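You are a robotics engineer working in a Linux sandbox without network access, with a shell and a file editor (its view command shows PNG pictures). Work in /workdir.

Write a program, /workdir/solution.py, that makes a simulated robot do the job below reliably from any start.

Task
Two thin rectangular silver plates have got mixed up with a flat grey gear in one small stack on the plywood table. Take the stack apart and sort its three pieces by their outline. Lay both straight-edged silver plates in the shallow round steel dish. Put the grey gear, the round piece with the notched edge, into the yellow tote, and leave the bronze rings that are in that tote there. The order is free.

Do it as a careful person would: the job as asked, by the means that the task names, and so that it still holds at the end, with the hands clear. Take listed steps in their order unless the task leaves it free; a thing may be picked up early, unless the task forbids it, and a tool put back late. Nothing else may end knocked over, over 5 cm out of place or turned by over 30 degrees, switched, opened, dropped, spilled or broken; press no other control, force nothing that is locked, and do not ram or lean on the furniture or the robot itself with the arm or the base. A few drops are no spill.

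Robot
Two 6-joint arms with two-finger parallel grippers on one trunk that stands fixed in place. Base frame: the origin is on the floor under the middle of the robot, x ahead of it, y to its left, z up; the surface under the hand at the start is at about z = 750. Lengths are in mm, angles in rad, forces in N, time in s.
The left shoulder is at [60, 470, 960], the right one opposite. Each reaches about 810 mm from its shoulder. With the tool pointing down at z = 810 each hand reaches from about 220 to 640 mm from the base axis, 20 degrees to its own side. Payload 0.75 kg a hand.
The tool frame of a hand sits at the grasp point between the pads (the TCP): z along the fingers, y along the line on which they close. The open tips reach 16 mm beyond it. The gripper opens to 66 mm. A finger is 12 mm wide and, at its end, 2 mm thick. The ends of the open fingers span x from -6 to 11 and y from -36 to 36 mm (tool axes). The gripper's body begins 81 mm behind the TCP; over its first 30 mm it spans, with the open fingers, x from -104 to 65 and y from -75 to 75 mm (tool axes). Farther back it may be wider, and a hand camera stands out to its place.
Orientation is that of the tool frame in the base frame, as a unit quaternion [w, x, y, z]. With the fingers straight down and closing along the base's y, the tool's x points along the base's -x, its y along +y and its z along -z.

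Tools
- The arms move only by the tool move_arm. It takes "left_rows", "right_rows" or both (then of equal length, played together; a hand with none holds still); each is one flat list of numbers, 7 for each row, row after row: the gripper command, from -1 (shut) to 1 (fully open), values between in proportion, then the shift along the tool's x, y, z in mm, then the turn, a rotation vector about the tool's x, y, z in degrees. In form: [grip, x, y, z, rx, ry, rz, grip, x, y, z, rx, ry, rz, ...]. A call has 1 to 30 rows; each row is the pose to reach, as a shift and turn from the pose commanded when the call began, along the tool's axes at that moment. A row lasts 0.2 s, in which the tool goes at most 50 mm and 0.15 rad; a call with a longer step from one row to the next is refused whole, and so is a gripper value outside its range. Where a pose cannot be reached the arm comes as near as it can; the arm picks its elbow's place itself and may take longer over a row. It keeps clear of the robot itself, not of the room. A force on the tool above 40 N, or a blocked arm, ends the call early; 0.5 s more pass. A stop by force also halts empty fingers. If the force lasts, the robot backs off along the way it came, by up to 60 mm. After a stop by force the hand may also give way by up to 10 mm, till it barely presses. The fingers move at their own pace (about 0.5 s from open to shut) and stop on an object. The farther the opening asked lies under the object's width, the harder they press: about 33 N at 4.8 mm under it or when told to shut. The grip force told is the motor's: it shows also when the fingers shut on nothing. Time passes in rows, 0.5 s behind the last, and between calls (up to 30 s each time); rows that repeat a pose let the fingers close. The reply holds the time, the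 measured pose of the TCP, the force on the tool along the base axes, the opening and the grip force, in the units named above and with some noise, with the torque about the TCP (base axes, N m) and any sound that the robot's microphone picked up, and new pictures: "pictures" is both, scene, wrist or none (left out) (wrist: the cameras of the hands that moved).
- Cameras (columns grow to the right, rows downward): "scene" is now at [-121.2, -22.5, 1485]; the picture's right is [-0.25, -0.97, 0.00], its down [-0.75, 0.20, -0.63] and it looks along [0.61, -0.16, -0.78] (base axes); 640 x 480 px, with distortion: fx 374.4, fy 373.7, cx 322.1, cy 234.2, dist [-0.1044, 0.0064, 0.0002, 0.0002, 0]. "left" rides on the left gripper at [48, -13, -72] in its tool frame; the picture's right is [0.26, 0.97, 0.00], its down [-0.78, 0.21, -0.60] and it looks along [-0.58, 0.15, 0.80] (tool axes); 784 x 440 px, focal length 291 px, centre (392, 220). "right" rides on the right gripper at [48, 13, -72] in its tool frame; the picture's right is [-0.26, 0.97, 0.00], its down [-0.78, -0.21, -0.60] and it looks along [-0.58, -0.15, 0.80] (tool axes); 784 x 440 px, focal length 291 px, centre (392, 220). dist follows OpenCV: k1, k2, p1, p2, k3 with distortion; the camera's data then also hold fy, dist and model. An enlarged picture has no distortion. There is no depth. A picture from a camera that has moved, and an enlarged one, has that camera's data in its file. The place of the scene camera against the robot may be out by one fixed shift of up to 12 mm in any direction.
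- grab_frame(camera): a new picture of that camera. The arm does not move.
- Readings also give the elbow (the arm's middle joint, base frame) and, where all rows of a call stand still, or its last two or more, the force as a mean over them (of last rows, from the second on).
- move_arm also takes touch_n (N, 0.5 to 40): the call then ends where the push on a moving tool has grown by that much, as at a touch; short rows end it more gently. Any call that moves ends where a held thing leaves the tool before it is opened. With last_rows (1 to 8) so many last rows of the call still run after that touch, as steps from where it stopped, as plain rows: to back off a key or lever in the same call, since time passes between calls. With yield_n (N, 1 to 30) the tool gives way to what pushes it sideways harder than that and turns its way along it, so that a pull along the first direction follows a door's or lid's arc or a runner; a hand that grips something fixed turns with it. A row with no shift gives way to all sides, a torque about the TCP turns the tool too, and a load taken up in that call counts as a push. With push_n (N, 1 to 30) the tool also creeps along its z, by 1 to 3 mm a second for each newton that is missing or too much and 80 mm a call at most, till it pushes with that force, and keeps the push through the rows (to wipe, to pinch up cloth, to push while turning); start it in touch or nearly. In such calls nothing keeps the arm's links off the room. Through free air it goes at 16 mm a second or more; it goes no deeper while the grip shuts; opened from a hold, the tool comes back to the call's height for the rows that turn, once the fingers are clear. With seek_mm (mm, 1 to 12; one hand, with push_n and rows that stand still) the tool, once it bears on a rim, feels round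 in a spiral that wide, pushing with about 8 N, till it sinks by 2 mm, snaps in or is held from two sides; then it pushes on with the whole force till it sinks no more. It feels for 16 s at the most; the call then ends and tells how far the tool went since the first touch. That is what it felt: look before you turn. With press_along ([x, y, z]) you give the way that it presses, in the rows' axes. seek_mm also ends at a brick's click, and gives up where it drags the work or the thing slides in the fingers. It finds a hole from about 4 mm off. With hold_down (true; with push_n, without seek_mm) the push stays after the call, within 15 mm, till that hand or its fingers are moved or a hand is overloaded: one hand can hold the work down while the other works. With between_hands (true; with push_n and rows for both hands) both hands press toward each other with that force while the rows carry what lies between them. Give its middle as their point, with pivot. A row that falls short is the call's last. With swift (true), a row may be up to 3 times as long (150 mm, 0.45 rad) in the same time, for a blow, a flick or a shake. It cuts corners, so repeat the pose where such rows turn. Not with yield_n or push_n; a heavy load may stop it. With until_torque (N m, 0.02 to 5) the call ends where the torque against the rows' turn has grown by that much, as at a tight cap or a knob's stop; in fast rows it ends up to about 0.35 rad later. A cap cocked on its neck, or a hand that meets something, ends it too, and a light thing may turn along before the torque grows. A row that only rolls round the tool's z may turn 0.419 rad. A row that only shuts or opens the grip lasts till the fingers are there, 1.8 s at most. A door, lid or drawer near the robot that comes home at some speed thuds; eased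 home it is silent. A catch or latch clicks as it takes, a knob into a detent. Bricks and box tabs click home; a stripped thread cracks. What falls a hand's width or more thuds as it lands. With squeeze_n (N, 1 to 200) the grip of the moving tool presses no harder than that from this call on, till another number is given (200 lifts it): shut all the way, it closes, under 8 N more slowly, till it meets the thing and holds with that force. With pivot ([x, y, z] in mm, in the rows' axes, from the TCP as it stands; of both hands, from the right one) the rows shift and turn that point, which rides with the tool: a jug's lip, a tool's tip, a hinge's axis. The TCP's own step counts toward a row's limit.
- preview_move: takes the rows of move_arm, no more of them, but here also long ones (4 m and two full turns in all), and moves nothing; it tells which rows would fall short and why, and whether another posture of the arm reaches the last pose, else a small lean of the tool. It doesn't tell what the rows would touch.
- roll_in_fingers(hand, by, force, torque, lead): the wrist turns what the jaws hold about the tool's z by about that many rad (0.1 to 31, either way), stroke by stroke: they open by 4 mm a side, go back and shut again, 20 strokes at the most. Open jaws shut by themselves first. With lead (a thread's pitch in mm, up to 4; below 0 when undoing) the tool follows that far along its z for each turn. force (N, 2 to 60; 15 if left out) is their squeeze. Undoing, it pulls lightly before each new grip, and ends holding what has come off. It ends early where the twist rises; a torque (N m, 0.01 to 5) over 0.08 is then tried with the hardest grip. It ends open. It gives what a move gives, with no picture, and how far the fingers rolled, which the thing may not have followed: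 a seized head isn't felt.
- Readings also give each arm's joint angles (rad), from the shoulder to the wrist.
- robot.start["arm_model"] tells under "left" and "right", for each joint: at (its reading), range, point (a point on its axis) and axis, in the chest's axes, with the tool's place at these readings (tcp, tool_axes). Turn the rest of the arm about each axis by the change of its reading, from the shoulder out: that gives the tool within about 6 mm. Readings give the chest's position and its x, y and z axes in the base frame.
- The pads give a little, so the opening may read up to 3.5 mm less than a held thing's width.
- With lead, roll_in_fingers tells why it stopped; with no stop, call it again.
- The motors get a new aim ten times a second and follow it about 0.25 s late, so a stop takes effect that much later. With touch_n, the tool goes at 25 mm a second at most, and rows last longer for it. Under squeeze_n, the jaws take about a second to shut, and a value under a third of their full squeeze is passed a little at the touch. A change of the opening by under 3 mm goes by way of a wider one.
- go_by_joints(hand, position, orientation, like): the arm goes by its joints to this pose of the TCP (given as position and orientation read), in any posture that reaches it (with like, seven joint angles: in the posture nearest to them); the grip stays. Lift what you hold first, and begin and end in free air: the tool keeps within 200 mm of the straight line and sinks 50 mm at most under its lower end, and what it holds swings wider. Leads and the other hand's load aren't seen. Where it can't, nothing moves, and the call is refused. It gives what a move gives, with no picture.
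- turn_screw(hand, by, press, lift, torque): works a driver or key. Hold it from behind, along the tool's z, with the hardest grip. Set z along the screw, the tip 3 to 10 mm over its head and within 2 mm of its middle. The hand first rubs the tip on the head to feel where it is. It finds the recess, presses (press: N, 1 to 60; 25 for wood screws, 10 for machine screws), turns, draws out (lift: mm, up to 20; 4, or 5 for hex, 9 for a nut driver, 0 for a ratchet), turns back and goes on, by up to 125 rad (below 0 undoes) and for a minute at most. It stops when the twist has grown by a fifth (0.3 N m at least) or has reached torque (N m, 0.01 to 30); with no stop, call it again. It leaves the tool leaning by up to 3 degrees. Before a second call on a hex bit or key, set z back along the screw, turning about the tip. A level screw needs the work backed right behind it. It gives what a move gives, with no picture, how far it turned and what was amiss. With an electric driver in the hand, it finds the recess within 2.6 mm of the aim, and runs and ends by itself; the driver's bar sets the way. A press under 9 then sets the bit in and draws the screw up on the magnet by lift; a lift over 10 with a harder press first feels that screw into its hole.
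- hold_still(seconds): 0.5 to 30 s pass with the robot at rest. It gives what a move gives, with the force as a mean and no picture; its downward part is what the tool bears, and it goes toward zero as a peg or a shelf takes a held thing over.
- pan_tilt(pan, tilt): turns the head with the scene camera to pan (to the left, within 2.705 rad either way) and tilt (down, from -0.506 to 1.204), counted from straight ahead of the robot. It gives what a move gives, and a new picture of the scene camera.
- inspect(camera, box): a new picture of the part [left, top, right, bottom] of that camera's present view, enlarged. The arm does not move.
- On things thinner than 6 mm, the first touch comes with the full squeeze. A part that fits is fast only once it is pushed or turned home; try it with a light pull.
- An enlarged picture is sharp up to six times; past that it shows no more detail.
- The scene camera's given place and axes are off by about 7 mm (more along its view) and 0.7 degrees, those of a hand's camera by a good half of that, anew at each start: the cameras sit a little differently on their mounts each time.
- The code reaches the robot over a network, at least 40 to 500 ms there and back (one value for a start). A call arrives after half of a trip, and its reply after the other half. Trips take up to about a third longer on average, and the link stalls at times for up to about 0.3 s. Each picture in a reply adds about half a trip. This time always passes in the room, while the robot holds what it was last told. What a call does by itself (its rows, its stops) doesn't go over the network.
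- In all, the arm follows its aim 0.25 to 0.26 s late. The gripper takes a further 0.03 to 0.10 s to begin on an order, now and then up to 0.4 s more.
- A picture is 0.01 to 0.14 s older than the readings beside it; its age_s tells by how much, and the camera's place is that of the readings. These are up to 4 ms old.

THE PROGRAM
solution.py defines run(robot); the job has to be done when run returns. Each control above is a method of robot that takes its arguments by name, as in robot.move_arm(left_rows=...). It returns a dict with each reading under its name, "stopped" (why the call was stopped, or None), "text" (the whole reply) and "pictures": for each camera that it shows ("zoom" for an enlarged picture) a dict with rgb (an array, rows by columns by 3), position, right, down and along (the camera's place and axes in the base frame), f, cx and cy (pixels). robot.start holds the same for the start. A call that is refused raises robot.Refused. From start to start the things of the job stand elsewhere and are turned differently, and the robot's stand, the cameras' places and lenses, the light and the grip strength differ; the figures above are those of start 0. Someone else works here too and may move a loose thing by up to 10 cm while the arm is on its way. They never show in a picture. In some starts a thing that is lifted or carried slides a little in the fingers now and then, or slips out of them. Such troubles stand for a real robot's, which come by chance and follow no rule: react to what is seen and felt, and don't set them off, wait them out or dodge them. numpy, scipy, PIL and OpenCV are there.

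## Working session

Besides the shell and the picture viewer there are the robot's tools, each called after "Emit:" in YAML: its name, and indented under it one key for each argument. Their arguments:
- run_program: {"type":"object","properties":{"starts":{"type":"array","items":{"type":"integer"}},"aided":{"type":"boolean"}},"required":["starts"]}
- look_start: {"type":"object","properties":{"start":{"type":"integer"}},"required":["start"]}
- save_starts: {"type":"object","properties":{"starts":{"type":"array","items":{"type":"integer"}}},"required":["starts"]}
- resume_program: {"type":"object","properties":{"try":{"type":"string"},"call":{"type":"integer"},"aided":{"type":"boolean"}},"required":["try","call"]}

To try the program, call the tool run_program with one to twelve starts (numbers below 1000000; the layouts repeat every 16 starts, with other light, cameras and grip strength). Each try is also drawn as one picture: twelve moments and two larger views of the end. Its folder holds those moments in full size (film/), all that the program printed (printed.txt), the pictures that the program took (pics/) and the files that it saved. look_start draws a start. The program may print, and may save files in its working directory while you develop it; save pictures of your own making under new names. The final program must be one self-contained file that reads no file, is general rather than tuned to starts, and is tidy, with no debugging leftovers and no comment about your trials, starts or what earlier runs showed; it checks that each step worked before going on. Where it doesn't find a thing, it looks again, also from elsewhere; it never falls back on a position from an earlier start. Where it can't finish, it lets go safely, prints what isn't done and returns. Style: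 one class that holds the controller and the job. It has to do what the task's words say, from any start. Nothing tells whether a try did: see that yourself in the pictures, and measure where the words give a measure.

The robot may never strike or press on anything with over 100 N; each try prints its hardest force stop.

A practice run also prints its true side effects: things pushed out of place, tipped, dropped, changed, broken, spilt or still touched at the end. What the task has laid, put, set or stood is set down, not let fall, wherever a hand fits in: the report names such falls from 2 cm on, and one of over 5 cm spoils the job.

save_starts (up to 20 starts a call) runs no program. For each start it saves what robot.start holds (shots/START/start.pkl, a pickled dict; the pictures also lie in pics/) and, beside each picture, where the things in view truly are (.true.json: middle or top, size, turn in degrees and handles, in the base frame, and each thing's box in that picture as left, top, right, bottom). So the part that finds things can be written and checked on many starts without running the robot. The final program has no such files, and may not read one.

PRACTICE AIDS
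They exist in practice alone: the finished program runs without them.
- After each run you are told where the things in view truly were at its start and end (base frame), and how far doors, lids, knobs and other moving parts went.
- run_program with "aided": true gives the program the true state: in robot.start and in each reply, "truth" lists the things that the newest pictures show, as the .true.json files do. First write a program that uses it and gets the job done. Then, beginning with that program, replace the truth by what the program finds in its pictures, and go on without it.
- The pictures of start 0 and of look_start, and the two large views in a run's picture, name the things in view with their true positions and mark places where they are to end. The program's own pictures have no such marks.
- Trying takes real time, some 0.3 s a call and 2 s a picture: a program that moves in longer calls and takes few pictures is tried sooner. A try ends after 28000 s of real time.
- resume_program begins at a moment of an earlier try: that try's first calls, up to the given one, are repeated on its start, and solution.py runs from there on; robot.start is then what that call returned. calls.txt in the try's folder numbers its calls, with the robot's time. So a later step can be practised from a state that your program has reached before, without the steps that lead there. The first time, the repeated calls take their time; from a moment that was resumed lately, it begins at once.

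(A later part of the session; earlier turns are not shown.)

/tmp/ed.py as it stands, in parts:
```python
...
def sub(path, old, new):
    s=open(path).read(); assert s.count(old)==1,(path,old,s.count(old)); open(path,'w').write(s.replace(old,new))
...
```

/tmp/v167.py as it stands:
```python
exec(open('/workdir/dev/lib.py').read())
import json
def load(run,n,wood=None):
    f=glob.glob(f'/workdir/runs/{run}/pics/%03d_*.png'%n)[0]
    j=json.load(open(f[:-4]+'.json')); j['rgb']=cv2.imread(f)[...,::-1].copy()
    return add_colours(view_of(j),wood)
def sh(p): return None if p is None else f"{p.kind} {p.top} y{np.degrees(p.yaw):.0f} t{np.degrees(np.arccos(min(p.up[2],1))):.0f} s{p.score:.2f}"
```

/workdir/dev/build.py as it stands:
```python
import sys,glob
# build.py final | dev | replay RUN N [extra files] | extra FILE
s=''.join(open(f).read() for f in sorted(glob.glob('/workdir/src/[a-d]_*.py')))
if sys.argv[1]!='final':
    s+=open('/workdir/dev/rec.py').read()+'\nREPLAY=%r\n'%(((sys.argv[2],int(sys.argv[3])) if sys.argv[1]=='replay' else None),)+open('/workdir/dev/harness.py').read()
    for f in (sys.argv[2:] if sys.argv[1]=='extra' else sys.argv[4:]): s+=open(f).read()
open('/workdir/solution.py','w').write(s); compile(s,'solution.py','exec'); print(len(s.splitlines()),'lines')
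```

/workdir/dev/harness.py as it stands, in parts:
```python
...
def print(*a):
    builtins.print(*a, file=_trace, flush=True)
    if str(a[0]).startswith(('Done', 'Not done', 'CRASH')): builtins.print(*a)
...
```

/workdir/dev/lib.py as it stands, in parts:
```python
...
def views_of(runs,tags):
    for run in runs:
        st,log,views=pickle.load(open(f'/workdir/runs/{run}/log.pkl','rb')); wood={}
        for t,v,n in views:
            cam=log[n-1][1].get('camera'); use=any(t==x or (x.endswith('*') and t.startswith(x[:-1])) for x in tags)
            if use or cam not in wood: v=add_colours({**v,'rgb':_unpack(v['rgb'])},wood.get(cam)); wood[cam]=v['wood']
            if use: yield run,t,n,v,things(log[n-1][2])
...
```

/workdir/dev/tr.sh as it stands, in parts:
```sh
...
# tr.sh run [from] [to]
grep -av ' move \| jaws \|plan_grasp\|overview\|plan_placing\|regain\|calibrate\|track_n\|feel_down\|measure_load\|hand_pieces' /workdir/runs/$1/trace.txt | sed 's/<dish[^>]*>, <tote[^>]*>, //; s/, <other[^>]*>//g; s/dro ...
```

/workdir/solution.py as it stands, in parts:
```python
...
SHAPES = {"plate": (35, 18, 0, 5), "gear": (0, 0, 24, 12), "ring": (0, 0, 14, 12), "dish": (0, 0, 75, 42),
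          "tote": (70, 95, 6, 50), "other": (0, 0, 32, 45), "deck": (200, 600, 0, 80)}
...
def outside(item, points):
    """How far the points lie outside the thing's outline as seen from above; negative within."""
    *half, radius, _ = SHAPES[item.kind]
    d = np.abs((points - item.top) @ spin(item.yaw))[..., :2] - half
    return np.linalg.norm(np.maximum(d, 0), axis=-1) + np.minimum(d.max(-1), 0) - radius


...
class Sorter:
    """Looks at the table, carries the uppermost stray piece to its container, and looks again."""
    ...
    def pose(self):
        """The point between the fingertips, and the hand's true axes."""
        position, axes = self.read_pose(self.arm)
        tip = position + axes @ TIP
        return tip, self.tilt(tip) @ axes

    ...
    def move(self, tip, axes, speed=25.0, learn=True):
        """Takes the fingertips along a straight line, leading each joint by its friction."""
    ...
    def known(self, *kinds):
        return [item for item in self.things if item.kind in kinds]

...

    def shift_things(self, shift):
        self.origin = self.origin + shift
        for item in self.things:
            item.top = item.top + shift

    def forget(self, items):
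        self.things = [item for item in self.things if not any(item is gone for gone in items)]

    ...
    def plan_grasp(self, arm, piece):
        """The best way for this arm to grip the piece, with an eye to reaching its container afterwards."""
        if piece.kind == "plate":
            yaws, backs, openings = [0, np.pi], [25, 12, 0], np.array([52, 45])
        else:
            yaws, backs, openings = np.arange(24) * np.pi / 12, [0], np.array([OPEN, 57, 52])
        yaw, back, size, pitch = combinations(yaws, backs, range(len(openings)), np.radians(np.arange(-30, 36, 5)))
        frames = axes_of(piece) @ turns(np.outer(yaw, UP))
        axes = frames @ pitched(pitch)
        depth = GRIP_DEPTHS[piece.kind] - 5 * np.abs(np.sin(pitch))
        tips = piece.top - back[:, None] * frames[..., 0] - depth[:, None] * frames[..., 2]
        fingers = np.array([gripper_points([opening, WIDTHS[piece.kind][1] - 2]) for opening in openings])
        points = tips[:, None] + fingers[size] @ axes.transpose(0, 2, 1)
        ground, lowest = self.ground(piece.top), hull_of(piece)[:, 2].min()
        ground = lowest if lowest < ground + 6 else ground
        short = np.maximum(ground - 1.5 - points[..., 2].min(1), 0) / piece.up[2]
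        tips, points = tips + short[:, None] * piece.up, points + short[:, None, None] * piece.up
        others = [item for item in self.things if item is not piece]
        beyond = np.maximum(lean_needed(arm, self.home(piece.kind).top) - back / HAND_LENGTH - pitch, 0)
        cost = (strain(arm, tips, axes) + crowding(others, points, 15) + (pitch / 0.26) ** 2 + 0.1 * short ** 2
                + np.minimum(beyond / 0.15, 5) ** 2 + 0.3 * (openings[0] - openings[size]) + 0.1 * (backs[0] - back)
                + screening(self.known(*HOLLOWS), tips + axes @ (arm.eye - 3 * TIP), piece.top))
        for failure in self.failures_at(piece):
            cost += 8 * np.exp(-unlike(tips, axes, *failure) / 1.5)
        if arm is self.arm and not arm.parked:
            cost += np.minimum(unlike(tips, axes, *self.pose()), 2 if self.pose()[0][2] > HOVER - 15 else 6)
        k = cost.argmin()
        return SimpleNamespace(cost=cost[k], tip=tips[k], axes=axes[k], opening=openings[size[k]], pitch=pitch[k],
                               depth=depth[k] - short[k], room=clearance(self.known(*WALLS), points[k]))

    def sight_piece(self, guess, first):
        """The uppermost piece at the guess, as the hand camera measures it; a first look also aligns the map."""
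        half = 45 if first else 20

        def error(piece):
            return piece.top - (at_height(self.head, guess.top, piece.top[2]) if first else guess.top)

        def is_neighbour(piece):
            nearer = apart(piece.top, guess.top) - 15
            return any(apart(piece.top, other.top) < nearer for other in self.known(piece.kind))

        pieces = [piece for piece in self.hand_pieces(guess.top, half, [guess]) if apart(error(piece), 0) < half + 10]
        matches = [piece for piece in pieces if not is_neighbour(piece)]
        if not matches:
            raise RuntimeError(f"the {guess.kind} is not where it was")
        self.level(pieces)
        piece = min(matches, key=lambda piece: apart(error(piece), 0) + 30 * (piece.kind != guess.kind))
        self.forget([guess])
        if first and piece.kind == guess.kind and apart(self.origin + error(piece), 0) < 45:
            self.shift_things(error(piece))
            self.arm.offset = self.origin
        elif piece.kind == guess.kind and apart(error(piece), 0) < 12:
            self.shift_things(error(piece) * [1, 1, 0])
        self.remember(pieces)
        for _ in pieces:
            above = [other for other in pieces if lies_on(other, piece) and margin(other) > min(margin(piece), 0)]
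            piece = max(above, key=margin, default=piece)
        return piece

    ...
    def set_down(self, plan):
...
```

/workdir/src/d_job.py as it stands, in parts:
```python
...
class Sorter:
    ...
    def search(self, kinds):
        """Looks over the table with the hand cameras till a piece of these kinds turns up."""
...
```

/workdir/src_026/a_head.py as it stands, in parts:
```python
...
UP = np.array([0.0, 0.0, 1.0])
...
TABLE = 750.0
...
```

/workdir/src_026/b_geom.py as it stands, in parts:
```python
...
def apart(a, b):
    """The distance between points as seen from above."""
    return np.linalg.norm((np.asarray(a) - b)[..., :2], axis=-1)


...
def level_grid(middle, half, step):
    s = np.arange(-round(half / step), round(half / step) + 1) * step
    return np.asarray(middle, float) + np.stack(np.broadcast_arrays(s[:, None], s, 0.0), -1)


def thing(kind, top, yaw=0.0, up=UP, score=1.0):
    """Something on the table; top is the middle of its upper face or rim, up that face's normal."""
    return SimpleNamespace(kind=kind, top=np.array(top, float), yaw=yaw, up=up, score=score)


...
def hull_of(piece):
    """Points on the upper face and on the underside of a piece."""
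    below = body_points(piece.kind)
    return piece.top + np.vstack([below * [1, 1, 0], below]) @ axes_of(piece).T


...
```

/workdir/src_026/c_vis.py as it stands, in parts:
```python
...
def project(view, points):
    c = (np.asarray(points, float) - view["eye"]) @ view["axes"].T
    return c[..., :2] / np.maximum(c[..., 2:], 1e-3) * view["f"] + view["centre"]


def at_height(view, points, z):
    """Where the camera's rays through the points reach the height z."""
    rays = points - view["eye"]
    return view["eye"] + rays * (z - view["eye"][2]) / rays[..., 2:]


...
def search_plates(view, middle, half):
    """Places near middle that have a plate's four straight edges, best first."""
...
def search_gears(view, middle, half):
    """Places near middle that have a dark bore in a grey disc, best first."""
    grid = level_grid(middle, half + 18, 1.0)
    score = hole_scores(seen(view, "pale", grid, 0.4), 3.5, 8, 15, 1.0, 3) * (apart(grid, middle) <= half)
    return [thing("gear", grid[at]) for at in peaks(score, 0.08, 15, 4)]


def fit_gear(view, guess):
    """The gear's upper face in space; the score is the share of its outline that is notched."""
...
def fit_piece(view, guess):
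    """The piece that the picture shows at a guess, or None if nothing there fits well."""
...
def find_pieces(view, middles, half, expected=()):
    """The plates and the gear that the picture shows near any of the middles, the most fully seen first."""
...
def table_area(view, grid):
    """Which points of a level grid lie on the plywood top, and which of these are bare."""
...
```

View /tmp/m.png

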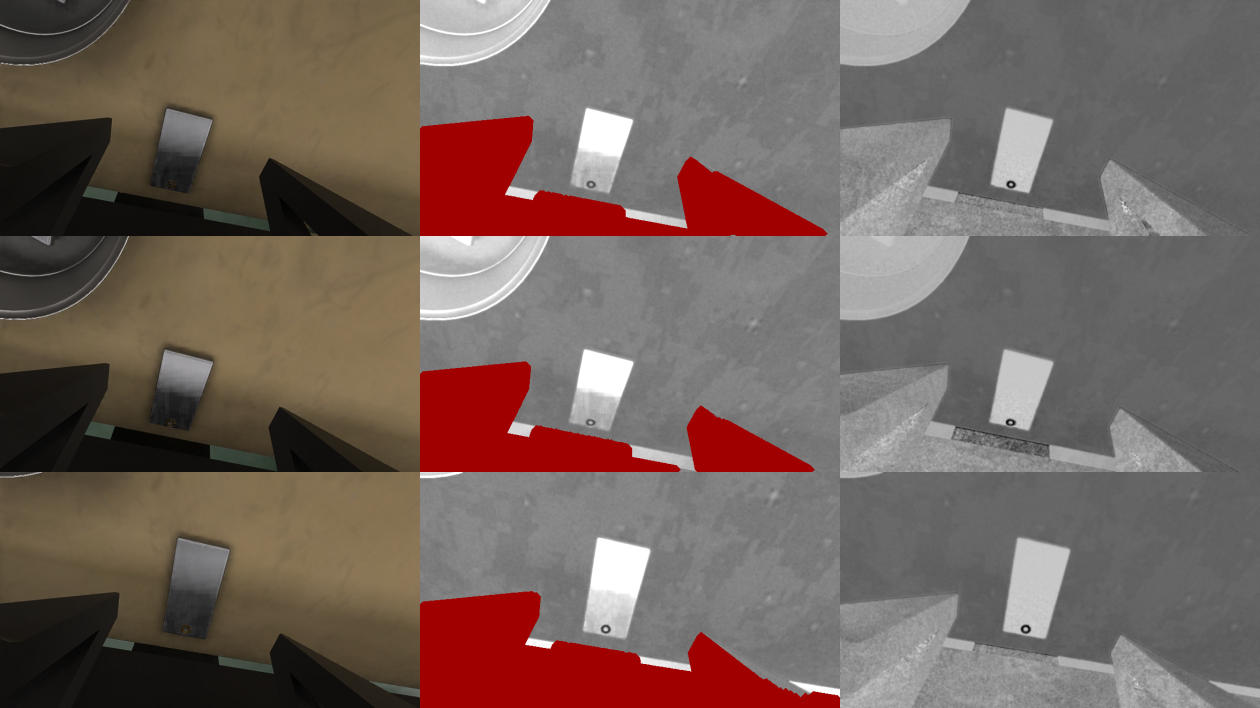

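```bash
cd /workdir && cat > /tmp/a.py <<'E'
exec(open('/tmp/v167.py').read())
run='029_start167'
out=[]
for n0 in (123,137,151):
    v=load(run,n0+1); wood=v['wood']
    grid = level_grid([450, 0, TABLE + 8], 450, 3)
    area, bare = table_area(v, grid)
    blobs, count = ndi.label(ndi.binary_opening(area & ~bare, iterations=2))
    c=load(run,n0+4,wood)
    im=c['rgb'][...,::-1].copy()
    for points in (grid[blobs == k + 1] for k in range(count)):
        middle = (points.min(0) + points.max(0)) / 2 + 6 * UP
        if middle[0]>290: continue
        half = np.clip(apart(points, middle).max(), 25, 90)
        ps=find_pieces(c,[middle],half)
        print(n0,middle,half,len(points),[sh(p) for p in ps],[at_height(c,p.top,middle[2]) for p in ps])
        print('   search',[sh(p) for p in search_plates(c,middle,half)])
        for p in ps:
            cv2.polylines(im,[np.rint(project(c,np.split(hull_of(p),2)[0][:24])).astype(np.int32)],True,(0,0,255))
    g=np.clip(c['grey']*600+128,0,255).astype(np.uint8); g=np.dstack([g]*3); g[c['hidden']]=(0,0,160)
    out.append(np.vstack([cv2.resize(x,(420,315),interpolation=cv2.INTER_AREA) for x in (im,g)]))
cv2.imwrite('/tmp/m.png',np.hstack(out))
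E
python3 /tmp/a.py; sed -n 100,135p runs/029_start167/calls.txt | cut -c1-150
```

```text
123 [234.   6. 764.] 25.0 157 ['plate [246.    5.5 751.5] y-1 t2 s0.65', 'plate [222.1   5.7 752.9] y-1 t6 s0.63'] [array([239.7,   5.4, 764. ]), array([216.9,   5.7, 764. ])]
   search ['plate [238.8   6.  764. ] y0 t0 s0.36', 'plate [218.   6. 764.] y0 t0 s0.32']
137 [234.   6. 764.] 25.0 157 ['plate [245.8   5.5 751.7] y-1 t3 s0.68', 'plate [222.7   5.7 753.4] y180 t8 s0.63'] [array([239.6,   5.4, 764. ]), array([217.7,   5.7, 764. ])]
   search ['plate [238.   6. 764.] y0 t0 s0.36', 'plate [217.2   6.8 764. ] y177 t0 s0.31']
151 [234.   6. 764.] 25.0 157 ['plate [245.8   5.5 751.9] y-1 t2 s0.66', 'plate [211.1   5.8 763. ] y-3 t24 s0.59'] [array([239.8,   5.4, 764. ]), array([210.6,   5.8, 764. ])]
   search ['plate [238.8   5.2 764. ] y0 t0 s0.35', 'plate [214.   6. 764.] y0 t0 s0.31']
100 164.5 s move_arm
101 169.7 s move_arm
102 170.7 s pan_tilt
103 170.8 s inspect
104 171.6 s inspect
105 172.2 s inspect
106 172.9 s inspect
107 173.2 s inspect
108 180.4 s move_arm
109 184.1 s move_arm
110 184.2 s inspect
111 186.5 s move_arm
112 193.1 s move_arm
113 196.8 s move_arm
114 197.9 s pan_tilt
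115 198.0 s inspect
116 198.7 s inspect
117 199.2 s inspect
118 200.0 s inspect
119 200.4 s inspect
120 207.5 s move_arm
121 211.2 s move_arm
122 211.3 s inspect
123 213.7 s move_arm
124 220.3 s move_arm
125 223.8 s move_arm
126 224.8 s pan_tilt
127 224.9 s inspect
128 225.7 s inspect
129 226.3 s inspect
130 227.2 s inspect
131 227.6 s inspect
132 234.7 s move_arm
133 238.4 s move_arm
134 238.5 s inspect
135 241.5 s move_arm
```

View /tmp/m.png

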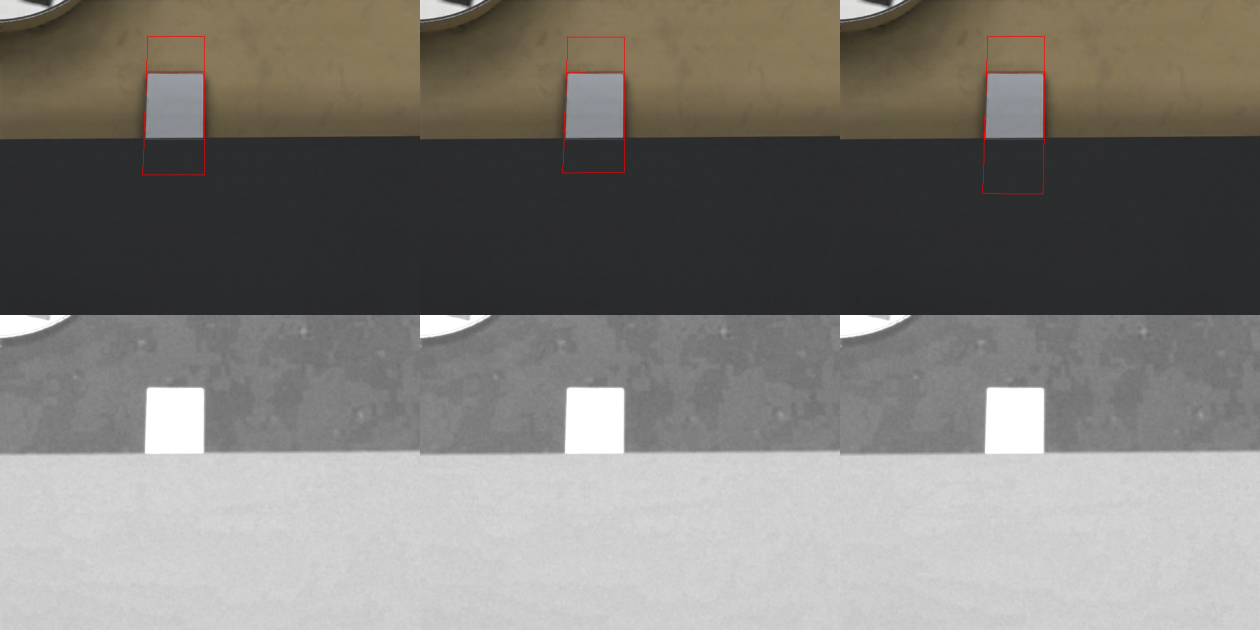

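```bash
cd /workdir && cat dev/chaos2.py; grep -n "deck" src/*.py; for r in runs/029_start160 runs/029_start162 runs/029_start168 runs/028_start154 runs/028_start155; do echo $r; grep -c . $r/calls.txt; done
```

```text
ROUNDS = 20
def _hook():
    carry = Sorter.carry_to
    def carry_to(self, plan, back=0.0):
        if not hasattr(self, 'drops'):
            self.drops = {'plate': 0, 'gear': 0}; self.rng = np.random.default_rng(int(abs(self.state['left_position'][0] * 1000 + self.head['eye'][0] * 77)) + 5)
        kind = self.held.kind; home = self.home(kind); tip, axes = self.pose()
        if self.drops[kind] >= (2 if kind == 'plate' else 1) or outside(home, tip) < 0 or outside(home, plan.tip) > 0: return carry(self, plan, back)
        self.drops[kind] += 1
        want = self.rng.uniform(16, 34) if kind == 'plate' else self.rng.uniform(26, 38); move = self.move; calls = []
        def cut(t, a, speed=25.0, learn=True):
            if speed != 18: return move(t, a, speed, learn)
            t0, a0 = self.pose(); w = turn_of(a @ a0.T)
            for u in np.linspace(0, 1, 60):
                tt, aa = t0 + u * (t - t0), turn(w * u) @ a0
                if outside(home, tt + aa @ self.held.offset) < want: break
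            if kind == 'plate':
                g = np.array([outside(home, tt + aa @ self.held.offset + d) for d in np.eye(3)[:2]]) - outside(home, tt + aa @ self.held.offset)
                now = np.arctan2(-aa[0, 1], aa[1, 1]); w = wrap(2 * (np.arctan2(g[1], g[0]) + np.pi / 2 + self.rng.normal(0, 0.2) - now)) / 2
                c = tt + aa @ self.held.offset; ab = spin(w) @ aa; tb = c - ab @ self.held.offset
                if strain(self.arm, tb, ab) < IMPOSSIBLE: tt, aa = tb, ab
            move(tt, aa, speed); self.jaws(self.opening() + 14, 2); self.jaws(0, 4)
        self.move = cut
        try: carry(self, plan, back)
        finally:
            del self.move
            self.robot.hold_still(seconds=1.0); self.picture('scene'); T = self.robot.log[-1][2].get('truth') or []; T = T['things'] if isinstance(T, dict) else T
            print('DROP', kind, f'want {want:.0f} #{len(self.robot.log)}', [(t['centre'], t['tilt'], t['yaw']) for t in T if t['name'] == ('lot plate' if kind == 'plate' else 'spur gear')], [t['centre'] for t in T if t['name'] == ('steel parts dish' if kind == 'plate' else 'odd parts tote')])
    Sorter.carry_to = carry_to
Sorter.dev_hook = staticmethod(_hook)
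src/a_head.py:31:          "tote": (70, 95, 6, 50), "other": (0, 0, 32, 45), "deck": (200, 600, 0, 80)}
src/a_head.py:34:WALLS = ("dish", "tote", "deck", "other")
src/d_job.py:322:        self.things, self.origin = [thing("deck", [-10, 0, TABLE + SHAPES["deck"][3]]), *containers], np.zeros(3)
src/d_job.py:608:                                    if item.kind != "deck" and outside(item, path).min() < 75])
runs/029_start160
118
runs/029_start162
124
runs/029_start168
125
runs/028_start154
118
runs/028_start155
124
```

```bash
cd /workdir && python3 - <<'E'
exec(open('/tmp/ed.py').read().split("sub(A,")[0])
sub(D,'''    def shift_things(self, shift):
        self.origin = self.origin + shift
        for item in self.things:
            item.top = item.top + shift
''','''    def shift_things(self, shift):
        """Shifts the map; the deck is part of the robot and stays."""
        self.origin = self.origin + shift
        for item in self.things:
            item.top = item.top + shift * (item.kind != "deck")
''')
sub(D,'''        """The uppermost piece at the guess, as the hand camera measures it; a first look also aligns the map."""
        half = 45 if first else 20

        def error(piece):
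            return piece.top - (at_height(self.head, guess.top, piece.top[2]) if first else guess.top)

        def is_neighbour(piece):
            nearer = apart(piece.top, guess.top) - 15
''','''        """The uppermost piece at the guess, as the hand camera measures it; a first look also aligns the map.

        A partly hidden piece may have given the scene camera several overlapping guesses; the nearest one counts.
        """
        half = 45 if first else 20
        guesses = [other for other in self.known(guess.kind) if first and outside(guess, other.top) < 0] or [guess]

        def error(piece):
            places = [at_height(self.head, other.top, piece.top[2]) if first else other.top for other in guesses]
            return piece.top - min(places, key=lambda place: apart(place, piece.top))

        def is_neighbour(piece):
            nearer = min(apart(piece.top, other.top) for other in guesses) - 15
''')
sub(D,'''        self.forget([guess])
''','''        self.forget(guesses)
''')
E
cat > dev/chaos3.py <<'E'

BACKS = [25, 12, 0]
def _hook():
    deliver, pick = Sorter.deliver, Sorter.pick
    def todo(self, kind):
        if not hasattr(self, 'shifted'):
            self.shifted = set(); self.rng = np.random.default_rng(int(abs(self.state['left_position'][0] * 1000 + self.head['eye'][0] * 77)) + 5)
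        return kind not in self.shifted and (kind == 'gear' or len(self.laid['gear']) > 0)
    def pick2(self, piece):
        BACKS[:] = [0] if todo(self, piece.kind) else [25, 12, 0]
        return pick(self, piece)
    def deliver2(self):
        kind = self.held.kind
        if not todo(self, kind): return deliver(self)
        self.shifted.add(kind)
        tip, axes = self.pose(); now = self.load().top
        goal = np.array([self.rng.uniform(212, 232) if kind == 'plate' else self.rng.uniform(208, 226), now[1] + self.rng.uniform(-25, 25), TABLE + SHAPES[kind][3]])
        self.move(tip + 25 * UP, axes, 6); self.move(tip + (goal - now) * [1, 1, 0] + 25 * UP, axes, 10)
        self.set_down(SimpleNamespace(tip=tip + (goal - now) * [1, 1, 0] - UP * (5 if kind == 'gear' else 0), axes=axes, room=0))
        self.failures.clear()
        print('SHIFTED', kind, goal)
    Sorter.deliver, Sorter.pick = deliver2, pick2
Sorter.dev_hook = staticmethod(_hook)
E
python3 dev/build.py extra dev/chaos3.py && python3 - <<'E'
s=open('/workdir/solution.py').read(); old="[0, np.pi], [25, 12, 0], np"; assert s.count(old)==1
open('/workdir/solution.py','w').write(s.replace(old,"[0, np.pi], BACKS, np"))
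E
```

```text
1454 lines
```

Emit:
run_program:
  starts: [167,160,163,164,169,171,157,158]
  aided: true

```text
start 167: the program ran to its end; ended at 242 s after 143 calls; force stops 0; side effects: none; picture: runs/030_start167/film.png
truly, at the start (base frame, mm): lot plate middle [290.0, -50.0, 769.0], turned 0.0 degrees; steel parts dish middle [347.0, 113.0, 771.0], turned -150.0 degrees; spur gear middle [290.0, -50.0, 761.0], turned 0.0 degrees; odd parts tote middle [570.0, -205.0, 775.0], turned -29.0 degrees; lot plate middle [290.0, -50.0, 752.0], turned 0.0 degrees; coil bobbin middle [550.0, 180.0, 768.0], turned 0.0 degrees; bronze bush middle [517.0, -242.0, 760.0], turned -9.0 degrees; bronze bush middle [540.0, -188.0, 760.0], turned -52.0 degrees; bronze bush middle [571.0, -140.0, 760.0], turned -5.0 degrees; bronze bush middle [574.0, -270.0, 760.0], turned -42.0 degrees; bronze bush middle [601.0, -222.0, 760.0], turned -34.0 degrees; bronze bush middle [623.0, -171.0, 760.0], turned -44.0 degrees
truly, at the end (base frame, mm): lot plate middle [342.0, 130.0, 766.0], turned -8.0 degrees; steel parts dish middle [343.0, 114.0, 771.0], turned -144.0 degrees; spur gear middle [557.0, -228.0, 760.0], turned -22.0 degrees; odd parts tote middle [570.0, -205.0, 775.0], turned -29.0 degrees; lot plate middle [339.0, 90.0, 766.0], turned 168.0 degrees; bronze bush middle [517.0, -242.0, 760.0], turned -9.0 degrees
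Done: all three pieces are sorted.

start 160: the program ran to its end; ended at 215 s after 133 calls; force stops 0; side effects: none; picture: runs/030_start160/film.png
truly, at the start (base frame, mm): lot plate middle [290.0, -50.0, 769.0], turned 0.0 degrees; steel parts dish middle [430.0, 30.0, 771.0], turned 0.0 degrees; spur gear middle [290.0, -50.0, 761.0], turned 0.0 degrees; odd parts tote middle [498.0, -182.0, 775.0], turned -147.0 degrees; lot plate middle [290.0, -50.0, 752.0], turned 0.0 degrees; bronze bush middle [438.0, -156.0, 760.0], turned -160.0 degrees; bronze bush middle [468.0, -201.0, 760.0], turned -152.0 degrees; bronze bush middle [490.0, -117.0, 760.0], turned -127.0 degrees; bronze bush middle [503.0, -245.0, 760.0], turned -162.0 degrees; bronze bush middle [527.0, -163.0, 760.0], turned -170.0 degrees; bronze bush middle [555.0, -213.0, 760.0], turned -123.0 degrees; coil bobbin middle [550.0, 180.0, 768.0], turned 0.0 degrees
truly, at the end (base frame, mm): lot plate middle [435.0, 51.0, 766.0], turned -15.0 degrees; steel parts dish middle [430.0, 29.0, 771.0], turned 1.0 degrees; spur gear middle [510.0, -202.0, 760.0], turned 30.0 degrees; odd parts tote middle [498.0, -182.0, 775.0], turned -147.0 degrees; lot plate middle [426.0, 6.0, 766.0], turned -17.0 degrees; bronze bush middle [503.0, -244.0, 760.0], turned -162.0 degrees; bronze bush middle [468.0, -201.0, 760.0], turned -152.0 degrees; bronze bush middle [438.0, -155.0, 760.0], turned -160.0 degrees
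Done: all three pieces are sorted.

start 163: the program ran to its end; ended at 266 s after 140 calls; force stops 0; side effects: none; picture: runs/030_start163/film.png
truly, at the start (base frame, mm): lot plate middle [290.0, 50.0, 769.0], turned 0.0 degrees; steel parts dish middle [353.0, 234.0, 771.0], turned -40.0 degrees; spur gear middle [290.0, 50.0, 761.0], turned 0.0 degrees; odd parts tote middle [560.0, -20.0, 775.0], turned 144.0 degrees; lot plate middle [290.0, 50.0, 752.0], turned 0.0 degrees; bronze bush middle [503.0, -47.0, 760.0], turned 129.0 degrees; coil bobbin middle [550.0, 280.0, 768.0], turned 0.0 degrees; bronze bush middle [531.0, 1.0, 760.0], turned 139.0 degrees; bronze bush middle [551.0, -84.0, 760.0], turned 168.0 degrees; bronze bush middle [563.0, 45.0, 760.0], turned 131.0 degrees; bronze bush middle [588.0, -40.0, 760.0], turned 121.0 degrees; bronze bush middle [618.0, 10.0, 760.0], turned 164.0 degrees
truly, at the end (base frame, mm): lot plate middle [346.0, 210.0, 766.0], turned -12.0 degrees; steel parts dish middle [353.0, 234.0, 771.0], turned -40.0 degrees; spur gear middle [549.0, -50.0, 766.0], turned -102.0 degrees; odd parts tote middle [560.0, -20.0, 775.0], turned 144.0 degrees; lot plate middle [360.0, 254.0, 766.0], turned 166.0 degrees; coil bobbin middle [550.0, 280.0, 768.0], turned 0.0 degrees
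Done: all three pieces are sorted.

start 164: the program ran to its end; ended at 277 s after 139 calls; force stops 0; side effects: none; picture: runs/030_start164/film.png
truly, at the start (base frame, mm): lot plate middle [290.0, 50.0, 769.0], turned 0.0 degrees; steel parts dish middle [382.0, 265.0, 771.0], turned -169.0 degrees; spur gear middle [290.0, 50.0, 761.0], turned 0.0 degrees; odd parts tote middle [370.0, -117.0, 775.0], turned -163.0 degrees; lot plate middle [290.0, 50.0, 752.0], turned 0.0 degrees; bronze bush middle [320.0, -75.0, 760.0], turned -176.0 degrees; bronze bush middle [336.0, -127.0, 760.0], turned -168.0 degrees; bronze bush middle [380.0, -53.0, 760.0], turned -143.0 degrees; bronze bush middle [403.0, -107.0, 760.0], turned 175.0 degrees; bronze bush middle [357.0, -178.0, 760.0], turned -178.0 degrees; bronze bush middle [416.0, -162.0, 760.0], turned -139.0 degrees; coil bobbin middle [550.0, 280.0, 768.0], turned 0.0 degrees
truly, at the end (base frame, mm): lot plate middle [375.0, 242.0, 766.0], turned -14.0 degrees; steel parts dish middle [382.0, 265.0, 771.0], turned -169.0 degrees; spur gear middle [357.0, -96.0, 760.0], turned 34.0 degrees; odd parts tote middle [370.0, -117.0, 775.0], turned -163.0 degrees; lot plate middle [390.0, 288.0, 766.0], turned 164.0 degrees; bronze bush middle [357.0, -178.0, 760.0], turned -178.0 degrees; bronze bush middle [336.0, -127.0, 760.0], turned -168.0 degrees; bronze bush middle [416.0, -162.0, 760.0], turned -139.0 degrees; coil bobbin middle [550.0, 280.0, 768.0], turned 0.0 degrees
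Done: all three pieces are sorted.

start 169: the program ran to its end; ended at 261 s after 153 calls; force stops 0; side effects: none; picture: runs/030_start169/film.png
truly, at the start (base frame, mm): lot plate middle [290.0, 100.0, 769.0], turned 0.0 degrees; steel parts dish middle [574.0, 156.0, 771.0], turned -133.0 degrees; spur gear middle [290.0, 100.0, 761.0], turned 0.0 degrees; odd parts tote middle [446.0, -87.0, 775.0], turned 78.0 degrees; lot plate middle [290.0, 100.0, 752.0], turned 0.0 degrees; bronze bush middle [384.0, -105.0, 760.0], turned 102.0 degrees; bronze bush middle [399.0, -46.0, 760.0], turned 63.0 degrees; bronze bush middle [439.0, -121.0, 760.0], turned 55.0 degrees; bronze bush middle [454.0, -52.0, 760.0], turned 72.0 degrees; bronze bush middle [497.0, -128.0, 760.0], turned 98.0 degrees; bronze bush middle [507.0, -64.0, 760.0], turned 65.0 degrees; coil bobbin middle [550.0, 330.0, 768.0], turned 0.0 degrees
truly, at the end (base frame, mm): lot plate middle [579.0, 179.0, 766.0], turned -14.0 degrees; steel parts dish middle [574.0, 157.0, 771.0], turned -132.0 degrees; spur gear middle [425.0, -76.0, 760.0], turned 41.0 degrees; odd parts tote middle [446.0, -87.0, 775.0], turned 78.0 degrees; lot plate middle [570.0, 132.0, 766.0], turned -16.0 degrees; coil bobbin middle [550.0, 330.0, 768.0], turned 0.0 degrees
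Done: all three pieces are sorted.

start 171: the program ran to its end; ended at 514 s after 195 calls; force stops 0; side effects: none; picture: runs/030_start171/film.png
truly, at the start (base frame, mm): lot plate middle [290.0, 0.0, 769.0], turned 0.0 degrees; steel parts dish middle [393.0, 171.0, 771.0], turned 58.0 degrees; spur gear middle [290.0, 0.0, 761.0], turned 0.0 degrees; odd parts tote middle [402.0, -192.0, 775.0], turned 98.0 degrees; lot plate middle [290.0, 0.0, 752.0], turned 0.0 degrees; bronze bush middle [344.0, -169.0, 760.0], turned 83.0 degrees; bronze bush middle [398.0, -157.0, 760.0], turned 92.0 degrees; bronze bush middle [349.0, -230.0, 760.0], turned 121.0 degrees; bronze bush middle [452.0, -150.0, 760.0], turned 84.0 degrees; bronze bush middle [407.0, -226.0, 760.0], turned 75.0 degrees; bronze bush middle [463.0, -213.0, 760.0], turned 118.0 degrees; coil bobbin middle [550.0, 230.0, 768.0], turned 0.0 degrees
truly, at the end (base frame, mm): lot plate middle [389.0, 143.0, 766.0], turned -10.0 degrees; steel parts dish middle [393.0, 171.0, 771.0], turned 57.0 degrees; spur gear middle [201.0, -7.0, 756.0], turned 0.0 degrees; odd parts tote middle [402.0, -192.0, 775.0], turned 98.0 degrees; lot plate middle [400.0, 189.0, 766.0], turned -15.0 degrees; bronze bush middle [349.0, -230.0, 760.0], turned 121.0 degrees; bronze bush middle [407.0, -226.0, 760.0], turned 75.0 degrees; bronze bush middle [344.0, -169.0, 760.0], turned 83.0 degrees; bronze bush middle [463.0, -213.0, 760.0], turned 118.0 degrees; bronze bush middle [398.0, -157.0, 760.0], turned 92.0 degrees; bronze bush middle [452.0, -150.0, 760.0], turned 84.0 degrees
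Not done: 1 gear not seen laid in the tote

start 157: the program ran to its end; ended at 448 s after 192 calls; force stops 0; side effects: none; picture: runs/030_start157/film.png
truly, at the start (base frame, mm): lot plate middle [290.0, -50.0, 769.0], turned 0.0 degrees; steel parts dish middle [371.0, 108.0, 771.0], turned 90.0 degrees; spur gear middle [290.0, -50.0, 761.0], turned 0.0 degrees; odd parts tote middle [519.0, -139.0, 775.0], turned 110.0 degrees; lot plate middle [290.0, -50.0, 752.0], turned 0.0 degrees; coil bobbin middle [550.0, 180.0, 768.0], turned 0.0 degrees; bronze bush middle [457.0, -129.0, 760.0], turned 95.0 degrees; bronze bush middle [476.0, -187.0, 760.0], turned 134.0 degrees; bronze bush middle [507.0, -106.0, 760.0], turned 104.0 degrees; bronze bush middle [531.0, -172.0, 760.0], turned 87.0 degrees; bronze bush middle [559.0, -87.0, 760.0], turned 97.0 degrees; bronze bush middle [584.0, -147.0, 760.0], turned 130.0 degrees
truly, at the end (base frame, mm): lot plate middle [366.0, 82.0, 766.0], turned -12.0 degrees; steel parts dish middle [371.0, 110.0, 771.0], turned 89.0 degrees; spur gear middle [199.0, -11.0, 756.0], turned -4.0 degrees; odd parts tote middle [519.0, -139.0, 775.0], turned 110.0 degrees; lot plate middle [376.0, 127.0, 766.0], turned -18.0 degrees; bronze bush middle [476.0, -187.0, 760.0], turned 134.0 degrees
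Not done: 1 gear not seen laid in the tote

start 158: the program ran to its end; ended at 353 s after 160 calls; force stops 0; side effects: none; picture: runs/030_start158/film.png
truly, at the start (base frame, mm): lot plate middle [290.0, 0.0, 769.0], turned 0.0 degrees; steel parts dish middle [357.0, 205.0, 771.0], turned -4.0 degrees; spur gear middle [290.0, 0.0, 761.0], turned 0.0 degrees; odd parts tote middle [453.0, -145.0, 775.0], turned -110.0 degrees; lot plate middle [290.0, 0.0, 752.0], turned 0.0 degrees; bronze bush middle [389.0, -159.0, 760.0], turned -123.0 degrees; bronze bush middle [409.0, -98.0, 760.0], turned -90.0 degrees; bronze bush middle [441.0, -178.0, 760.0], turned -116.0 degrees; bronze bush middle [465.0, -112.0, 760.0], turned -133.0 degrees; bronze bush middle [494.0, -193.0, 760.0], turned -125.0 degrees; bronze bush middle [517.0, -136.0, 760.0], turned -87.0 degrees; coil bobbin middle [550.0, 230.0, 768.0], turned 0.0 degrees
truly, at the end (base frame, mm): lot plate middle [351.0, 176.0, 766.0], turned -8.0 degrees; steel parts dish middle [358.0, 208.0, 771.0], turned -6.0 degrees; spur gear middle [480.0, -153.0, 760.0], turned 58.0 degrees; odd parts tote middle [456.0, -145.0, 775.0], turned -110.0 degrees; lot plate middle [364.0, 225.0, 766.0], turned -19.0 degrees; bronze bush middle [392.0, -160.0, 760.0], turned -123.0 degrees; bronze bush middle [443.0, -178.0, 760.0], turned -116.0 degrees
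Done: all three pieces are sorted.
```

```bash
cd /workdir && for r in 167 160 163 164 169 171 157 158; do echo "== $r"; grep -a "SHIFTED\|Trying\| search \|slide_clear" runs/030_start$r/trace.txt | cut -c1-110; done; echo; grep -a -A400 "SHIFTED gear" runs/030_start171/trace.txt | grep -a "survey\|hand_pieces\|search\|sight" | sed 's/<dish[^>]*>, <tote[^>]*>, //; s/  */ /g' | cut -c1-190 | sed -n '1,2p;10,24p'
```

```text
== 167
SHIFTED gear [218.4 -32.1 762. ]
 182.4 #111 search [[gear]] -> None 
== 160
SHIFTED gear [214.2 -66.7 762. ]
== 163
SHIFTED gear [218.4  57.1 762. ]
 188.8 #108 search [[gear]] -> None 
== 164
SHIFTED gear [218.5  40.9 762. ]
 206.8 #107 search [[gear]] -> None 
== 169
Trying again: the gear slipped out of the fingers
Trying again: the plate slipped out of the fingers
== 171
SHIFTED gear [210.5 -20.1 762. ]
 509.3 #194 search [[gear]] -> None 
== 157
SHIFTED gear [211.5 -22.1 762. ]
 443.2 #191 search [[gear]] -> None 
== 158
SHIFTED gear [224.6   5.8 762. ]
 215.3 #104 search [[gear]] -> None 
Trying again: the gear slipped out of the fingers
 274.4 #128 search [[gear]] -> None 

 135.0 #71 survey [] -> None [<plate [385.5 163.7 771.5] y163 t0 s1.00>, <plate [283.1 12. 764. ] y0 t0 s1.00>, <other [564. 249. 795.] y0 t0 s1.00>] rings 6 laid [1, 0]
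 146.3 #73 hand_pieces [[283.5 -0.8 764. ], 45, [<plate [283.5 -0.8 764. ] y0 t0 s1.00>]] -> [<plate [290.3 -1.6 754.5] y-6 t0 s1.00>] 
 210.3 #105 hand_pieces [[396.7 172.2 762. ], 85] -> [<plate [381.5 141.8 767.2] y164 t1 s0.88>, <plate [397. 187.1 766.4] y160 t1 s0.82>] 
 219.5 #108 hand_pieces [[ 405.9 -201.8 762. ], 85] -> [] 
 229.8 #111 hand_pieces [[566.1 236.9 762. ], 85] -> [] 
 235.9 #113 hand_pieces [[396.7 172.2 762. ], 85] -> [<plate [402.1 188.5 769.8] y159 t1 s1.00>, <plate [386.8 143.9 770.1] y164 t2 s1.00>] 
 247.0 #116 hand_pieces [[396.7 172.2 762. ], 85] -> [<plate [379.1 147.9 771.2] y164 t2 s1.00>, <plate [394.2 192.3 770.7] y159 t2 s1.00>] 
 263.7 #120 hand_pieces [[ 405.9 -201.8 762. ], 85] -> [] 
 274.9 #123 hand_pieces [[ 405.9 -201.8 762. ], 85] -> [] 
 282.8 #125 hand_pieces [[255.8 -82.8 762. ], 85] -> [] 
 293.6 #128 hand_pieces [[252.1 46.4 762. ], 85] -> [<gear [191.4 2. 767.6] y0 t3 s0.44>] 
 304.3 #131 hand_pieces [[ 255.8 -202.8 762. ], 85] -> [] 
 313.9 #134 hand_pieces [[252.1 166.4 762. ], 85] -> [] 
 323.0 #137 hand_pieces [[ 255.8 -322.8 762. ], 85] -> [] 
 331.5 #140 hand_pieces [[252.1 286.4 762. ], 85] -> [] 
 341.5 #143 hand_pieces [[365.8 -82.8 762. ], 85] -> [] 
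 352.2 #146 hand_pieces [[362.1 46.4 762. ], 85] -> [] 
```

```bash
cd /workdir && for r in 013 015 018 027; do grep -a -h "Trying" runs/${r}_start*/trace.txt; done | cut -c1-70 | sort | uniq -c | sort -rn | head; grep -a "hand_pieces" runs/030_start157/trace.txt | grep -a "gear \[1\|gear \[2[01]" | sed 's/  */ /g' | cut -c1-170; for r in 167 163 164 158; do grep -a -B1 " search " runs/030_start$r/trace.txt | grep -a hand_pieces | sed 's/  */ /g' | cut -c1-150; done
cat > /tmp/a.py <<'E'
exec(open('/tmp/v167.py').read())
out=[]
for run in ('030_start171','030_start157'):
    row=[]
    for _,t,n,v,T in views_of([run],['hand_pieces']):
        g=[x for x in T if x['name']=='spur gear']
        if n>100 and g and v['eye'][0]<340 and abs(v['eye'][1])<140 and len(row)<3:
            print(run,n,v['eye'],g[0]['centre'],[sh(fit_gear(v,s)) for s in search_gears(v,np.r_[g[0]['centre'][:2],762.],30)])
            im=v['rgb'][...,::-1].copy(); im[v['hidden']]//=2; im[v['hidden'],2]+=60
            row.append(cv2.resize(im,(420,236),interpolation=cv2.INTER_AREA))
    row+= [np.zeros((236,420,3),np.uint8)]*(3-len(row)); out.append(np.hstack(row))
cv2.imwrite('/tmp/m.png',np.vstack(out))
E
python3 /tmp/a.py; grep -a -A60 " search " runs/030_start163/trace.txt | grep -av " move \|plan_grasp\|hand_pieces\|track_n" | sed 's/<dish[^>]*>, //; s/  */ /g' | cut -c1-200 | sed -n '4,22p'
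```

```text
     14 Trying again: the plate slipped out of the fingers
     14 Trying again: the plate is not where it was
      4 Trying again: the gear slipped out of the fingers
      3 Trying again: a finger came down on something at the plate
      1 Trying again: the gear is not where it was
 182.4 #111 hand_pieces [[225.7 -33.2 762. ], 85] -> [<gear [217.2 -29.7 765.3] y0 t2 s0.99>] 
 188.8 #108 hand_pieces [[230.2 49.2 762. ], 85] -> [<gear [222.5 46. 762.8] y0 t3 s0.94>] 
 206.8 #107 hand_pieces [[239.6 40.5 762. ], 85] -> [<gear [231.9 41.7 761.2] y0 t2 s0.95>] 
 215.3 #104 hand_pieces [[231.2 9. 762. ], 85] -> [<gear [216.5 6.1 764.9] y0 t1 s1.00>] 
 274.4 #128 hand_pieces [[216.9 6. 762. ], 85] -> [<gear [213. 0.3 765. ] y0 t2 s0.96>] 
030_start171 125 [ 211.2 -133.5  987.5] [201.0, -7.0, 756.0] []
030_start171 128 [209.6 106.3 985.2] [201.0, -7.0, 756.0] ['gear [191.4   3.3 770. ] y0 t2 s0.39', 'gear [210.7  -0.3 758.1] y0 t43 s0.13']
030_start171 143 [ 310.7 -123.6  984.6] [201.0, -7.0, 756.0] []
030_start157 108 [316.6  68.4 977.8] [199.0, -11.0, 756.0] []
030_start157 122 [ 210.9 -133.8  999.1] [199.0, -11.0, 756.0] ['gear [195.2 -21.3 743.8] y0 t22 s0.08']
030_start157 125 [209.6  98.8 986.9] [199.0, -11.0, 756.0] ['gear [203.1 -18.8 704.4] y0 t56 s0.05']
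 213.8 #116 sight_piece [<gear [207.9 54.9 751. ] y0 t0 s0.44>, False] -> <gear [217.3 52.8 765.7] y0 t8 s0.60> droop [-4. 10.5 -0.1] all [<plate [339. 217.8 771.5] y167 t0 s1.00>, <plate [357.1 262.1
 218.8 #118 jaws [0, 6] -> None o 44.3
 221.8 #120 measure_load [] -> None [-2.7 -0. -8.7] 25
 221.8 #120 plan_placing [<tote [560.6 -15.4 800. ] y-36 t0 s1.30>] -> <plan c6.2 [547. -34.8 759.6] y54 t31 room=4.37> 
 233.8 #124 measure_load [] -> None [-4. 1.1 -5.6] 31
 233.8 #125 look_into [<tote [560.6 -15.4 800. ] y-36 t0 s1.30>] -> 63.9 <tote [532.3 -72.7 800. ] y-32 t0 s1.30>[] rings 6
 233.8 #125 plan_placing [<tote [532.3 -72.7 800. ] y-32 t0 s1.30>] -> <plan c2.6 [547.9 -46.8 759.2] y58 t31 room=3.83> 
 239.8 #127 look_into [<tote [532.3 -72.7 800. ] y-32 t0 s1.30>] -> 0.0 <tote [532.3 -72.7 800. ] y-32 t0 s1.30>[] rings 6
 239.8 #127 plan_placing [<tote [532.3 -72.7 800. ] y-32 t0 s1.30>] -> <plan c2.4 [547.9 -46.8 759.2] y58 t31 room=3.83> 
 245.8 #129 feel_down [744.2] -> True tip [553.6 -53.3 776.6] F [-12.0, -9.1, 17.1]
 247.9 #130 jaws [52.0] -> None o 51.5
 254.7 #133 jaws [66.0] -> None o 65.8
 262.3 #137 overview [] -> [view, [<tote [583.7 -9.6 800. ] y-36 t0 s1.23>]] 
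 262.3 #140 survey [] -> None [<tote [583.7 -9.6 800. ] y-36 t0 s1.23>, <plate [362.1 223.4 771.5] y167 t0 s1.00>, <gear [579.8 -39.2 762. ] y0 t0 s1.00>, <other [588. 301.5 795. ] y0 t0 s1.00>] rings
Done: all three pieces are sorted.
```

View /tmp/m.png

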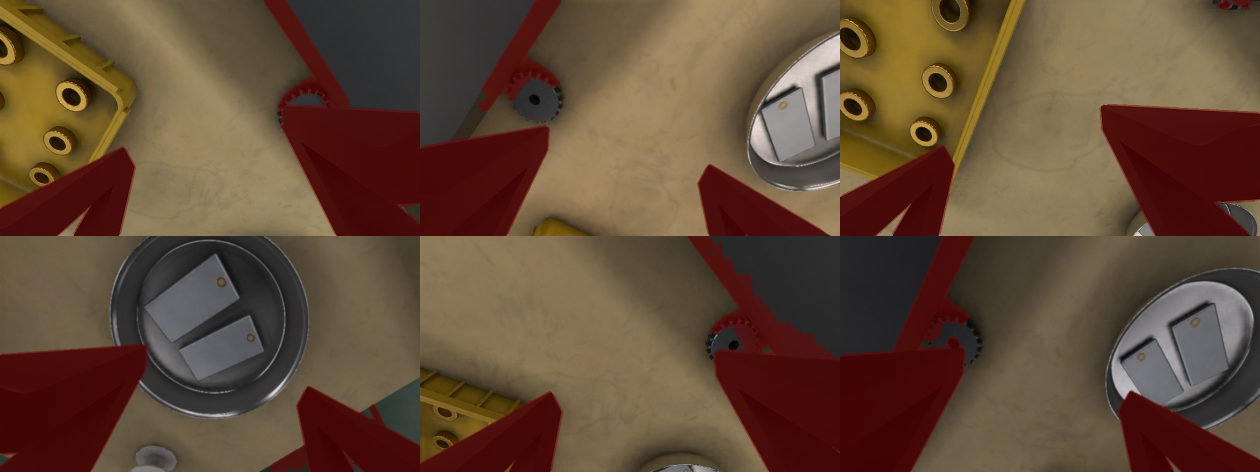

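```bash
cd /workdir && nproc && cat > /tmp/a.py <<'E'
exec(open('/tmp/v167.py').read())
from multiprocessing import Pool
import re
cv2.setNumThreads(1)
def job(run):
    rows=[]
    tr=open(f'/workdir/runs/{run}/trace.txt',errors='ignore').read()
    calls={int(m[1]):(np.array(m[2].split(),float),float(m[3]),m[4]) for m in re.finditer(r'#(\d+) hand_pieces \[\[([^\]]*)\], ([\d.]+)(.*?) -> ',tr)}
    for _,t,n,v,T in views_of([run],['hand_pieces']):
        if n not in calls: continue
        mid,half,rest=calls[n]
        m=re.search(r'<gear \[([^\]]*)\]',rest); exp=[thing('gear',np.array(m[1].split(),float))] if m else []
        res=[]
        for w in (v,{**v,'hidden':np.zeros_like(v['hidden'])}):
            fits=[f for f in (fit_piece(w,g) for g in exp+search_gears(w,mid,half)) if f]
            res.append(max(fits,key=lambda f:f.score,default=None))
        rows.append((run,n,bool(exp),half,res))
    return rows
runs=[os.path.basename(r) for p in ('030','027','026') for r in sorted(glob.glob(f'/workdir/runs/{p}_start*')) if os.path.exists(r+'/log.pkl')]
with Pool(os.cpu_count()) as p: rows=sum(p.map(job,runs),[])
pickle.dump(rows,open('/tmp/gm.pkl','wb'))
both=[r for r in rows if all(r[4])]
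d=np.array([[apart(a.top,b.top),abs(a.top[2]-b.top[2]),np.degrees(np.linalg.norm(a.up-b.up)),b.score-a.score] for *_,(a,b) in both])
print(len(rows),len(both)); print(np.percentile(d,[1,10,50,90,99],axis=0).round(2).tolist())
for r,x in zip(both,d):
    if x[0]>1 or x[1]>2 or x[2]>2.5: print(r[0],r[1],sh(r[4][0]),'|',sh(r[4][1]))
print('one only')
for r in rows:
    if any(r[4]) and not all(r[4]): print(r[0],r[1],r[2],r[3],sh(r[4][0]),'|',sh(r[4][1]))
E
time python3 /tmp/a.py | sed 's/  */ /g; s/gear //g; s/ y0//g' | cut -c1-140
```

```text
2
672 176
[[0.0, 0.0, 0.0, 0.0], [0.0, 0.0, 0.0, 0.0], [0.0, 0.0, 0.0, 0.0], [0.0, 0.0, 0.0, 0.0], [0.13, 0.11, 0.94, 0.11]]
030_start171 128 [191.4 3.7 770.8] t2 s0.36 | [191.5 1.6 767.1] t5 s0.81
one only
030_start157 125 False 85.0 None | [190.1 -14.2 756.3] t16 s0.44
real	1m19.455s
user	2m25.089s
sys	0m0.875s
```

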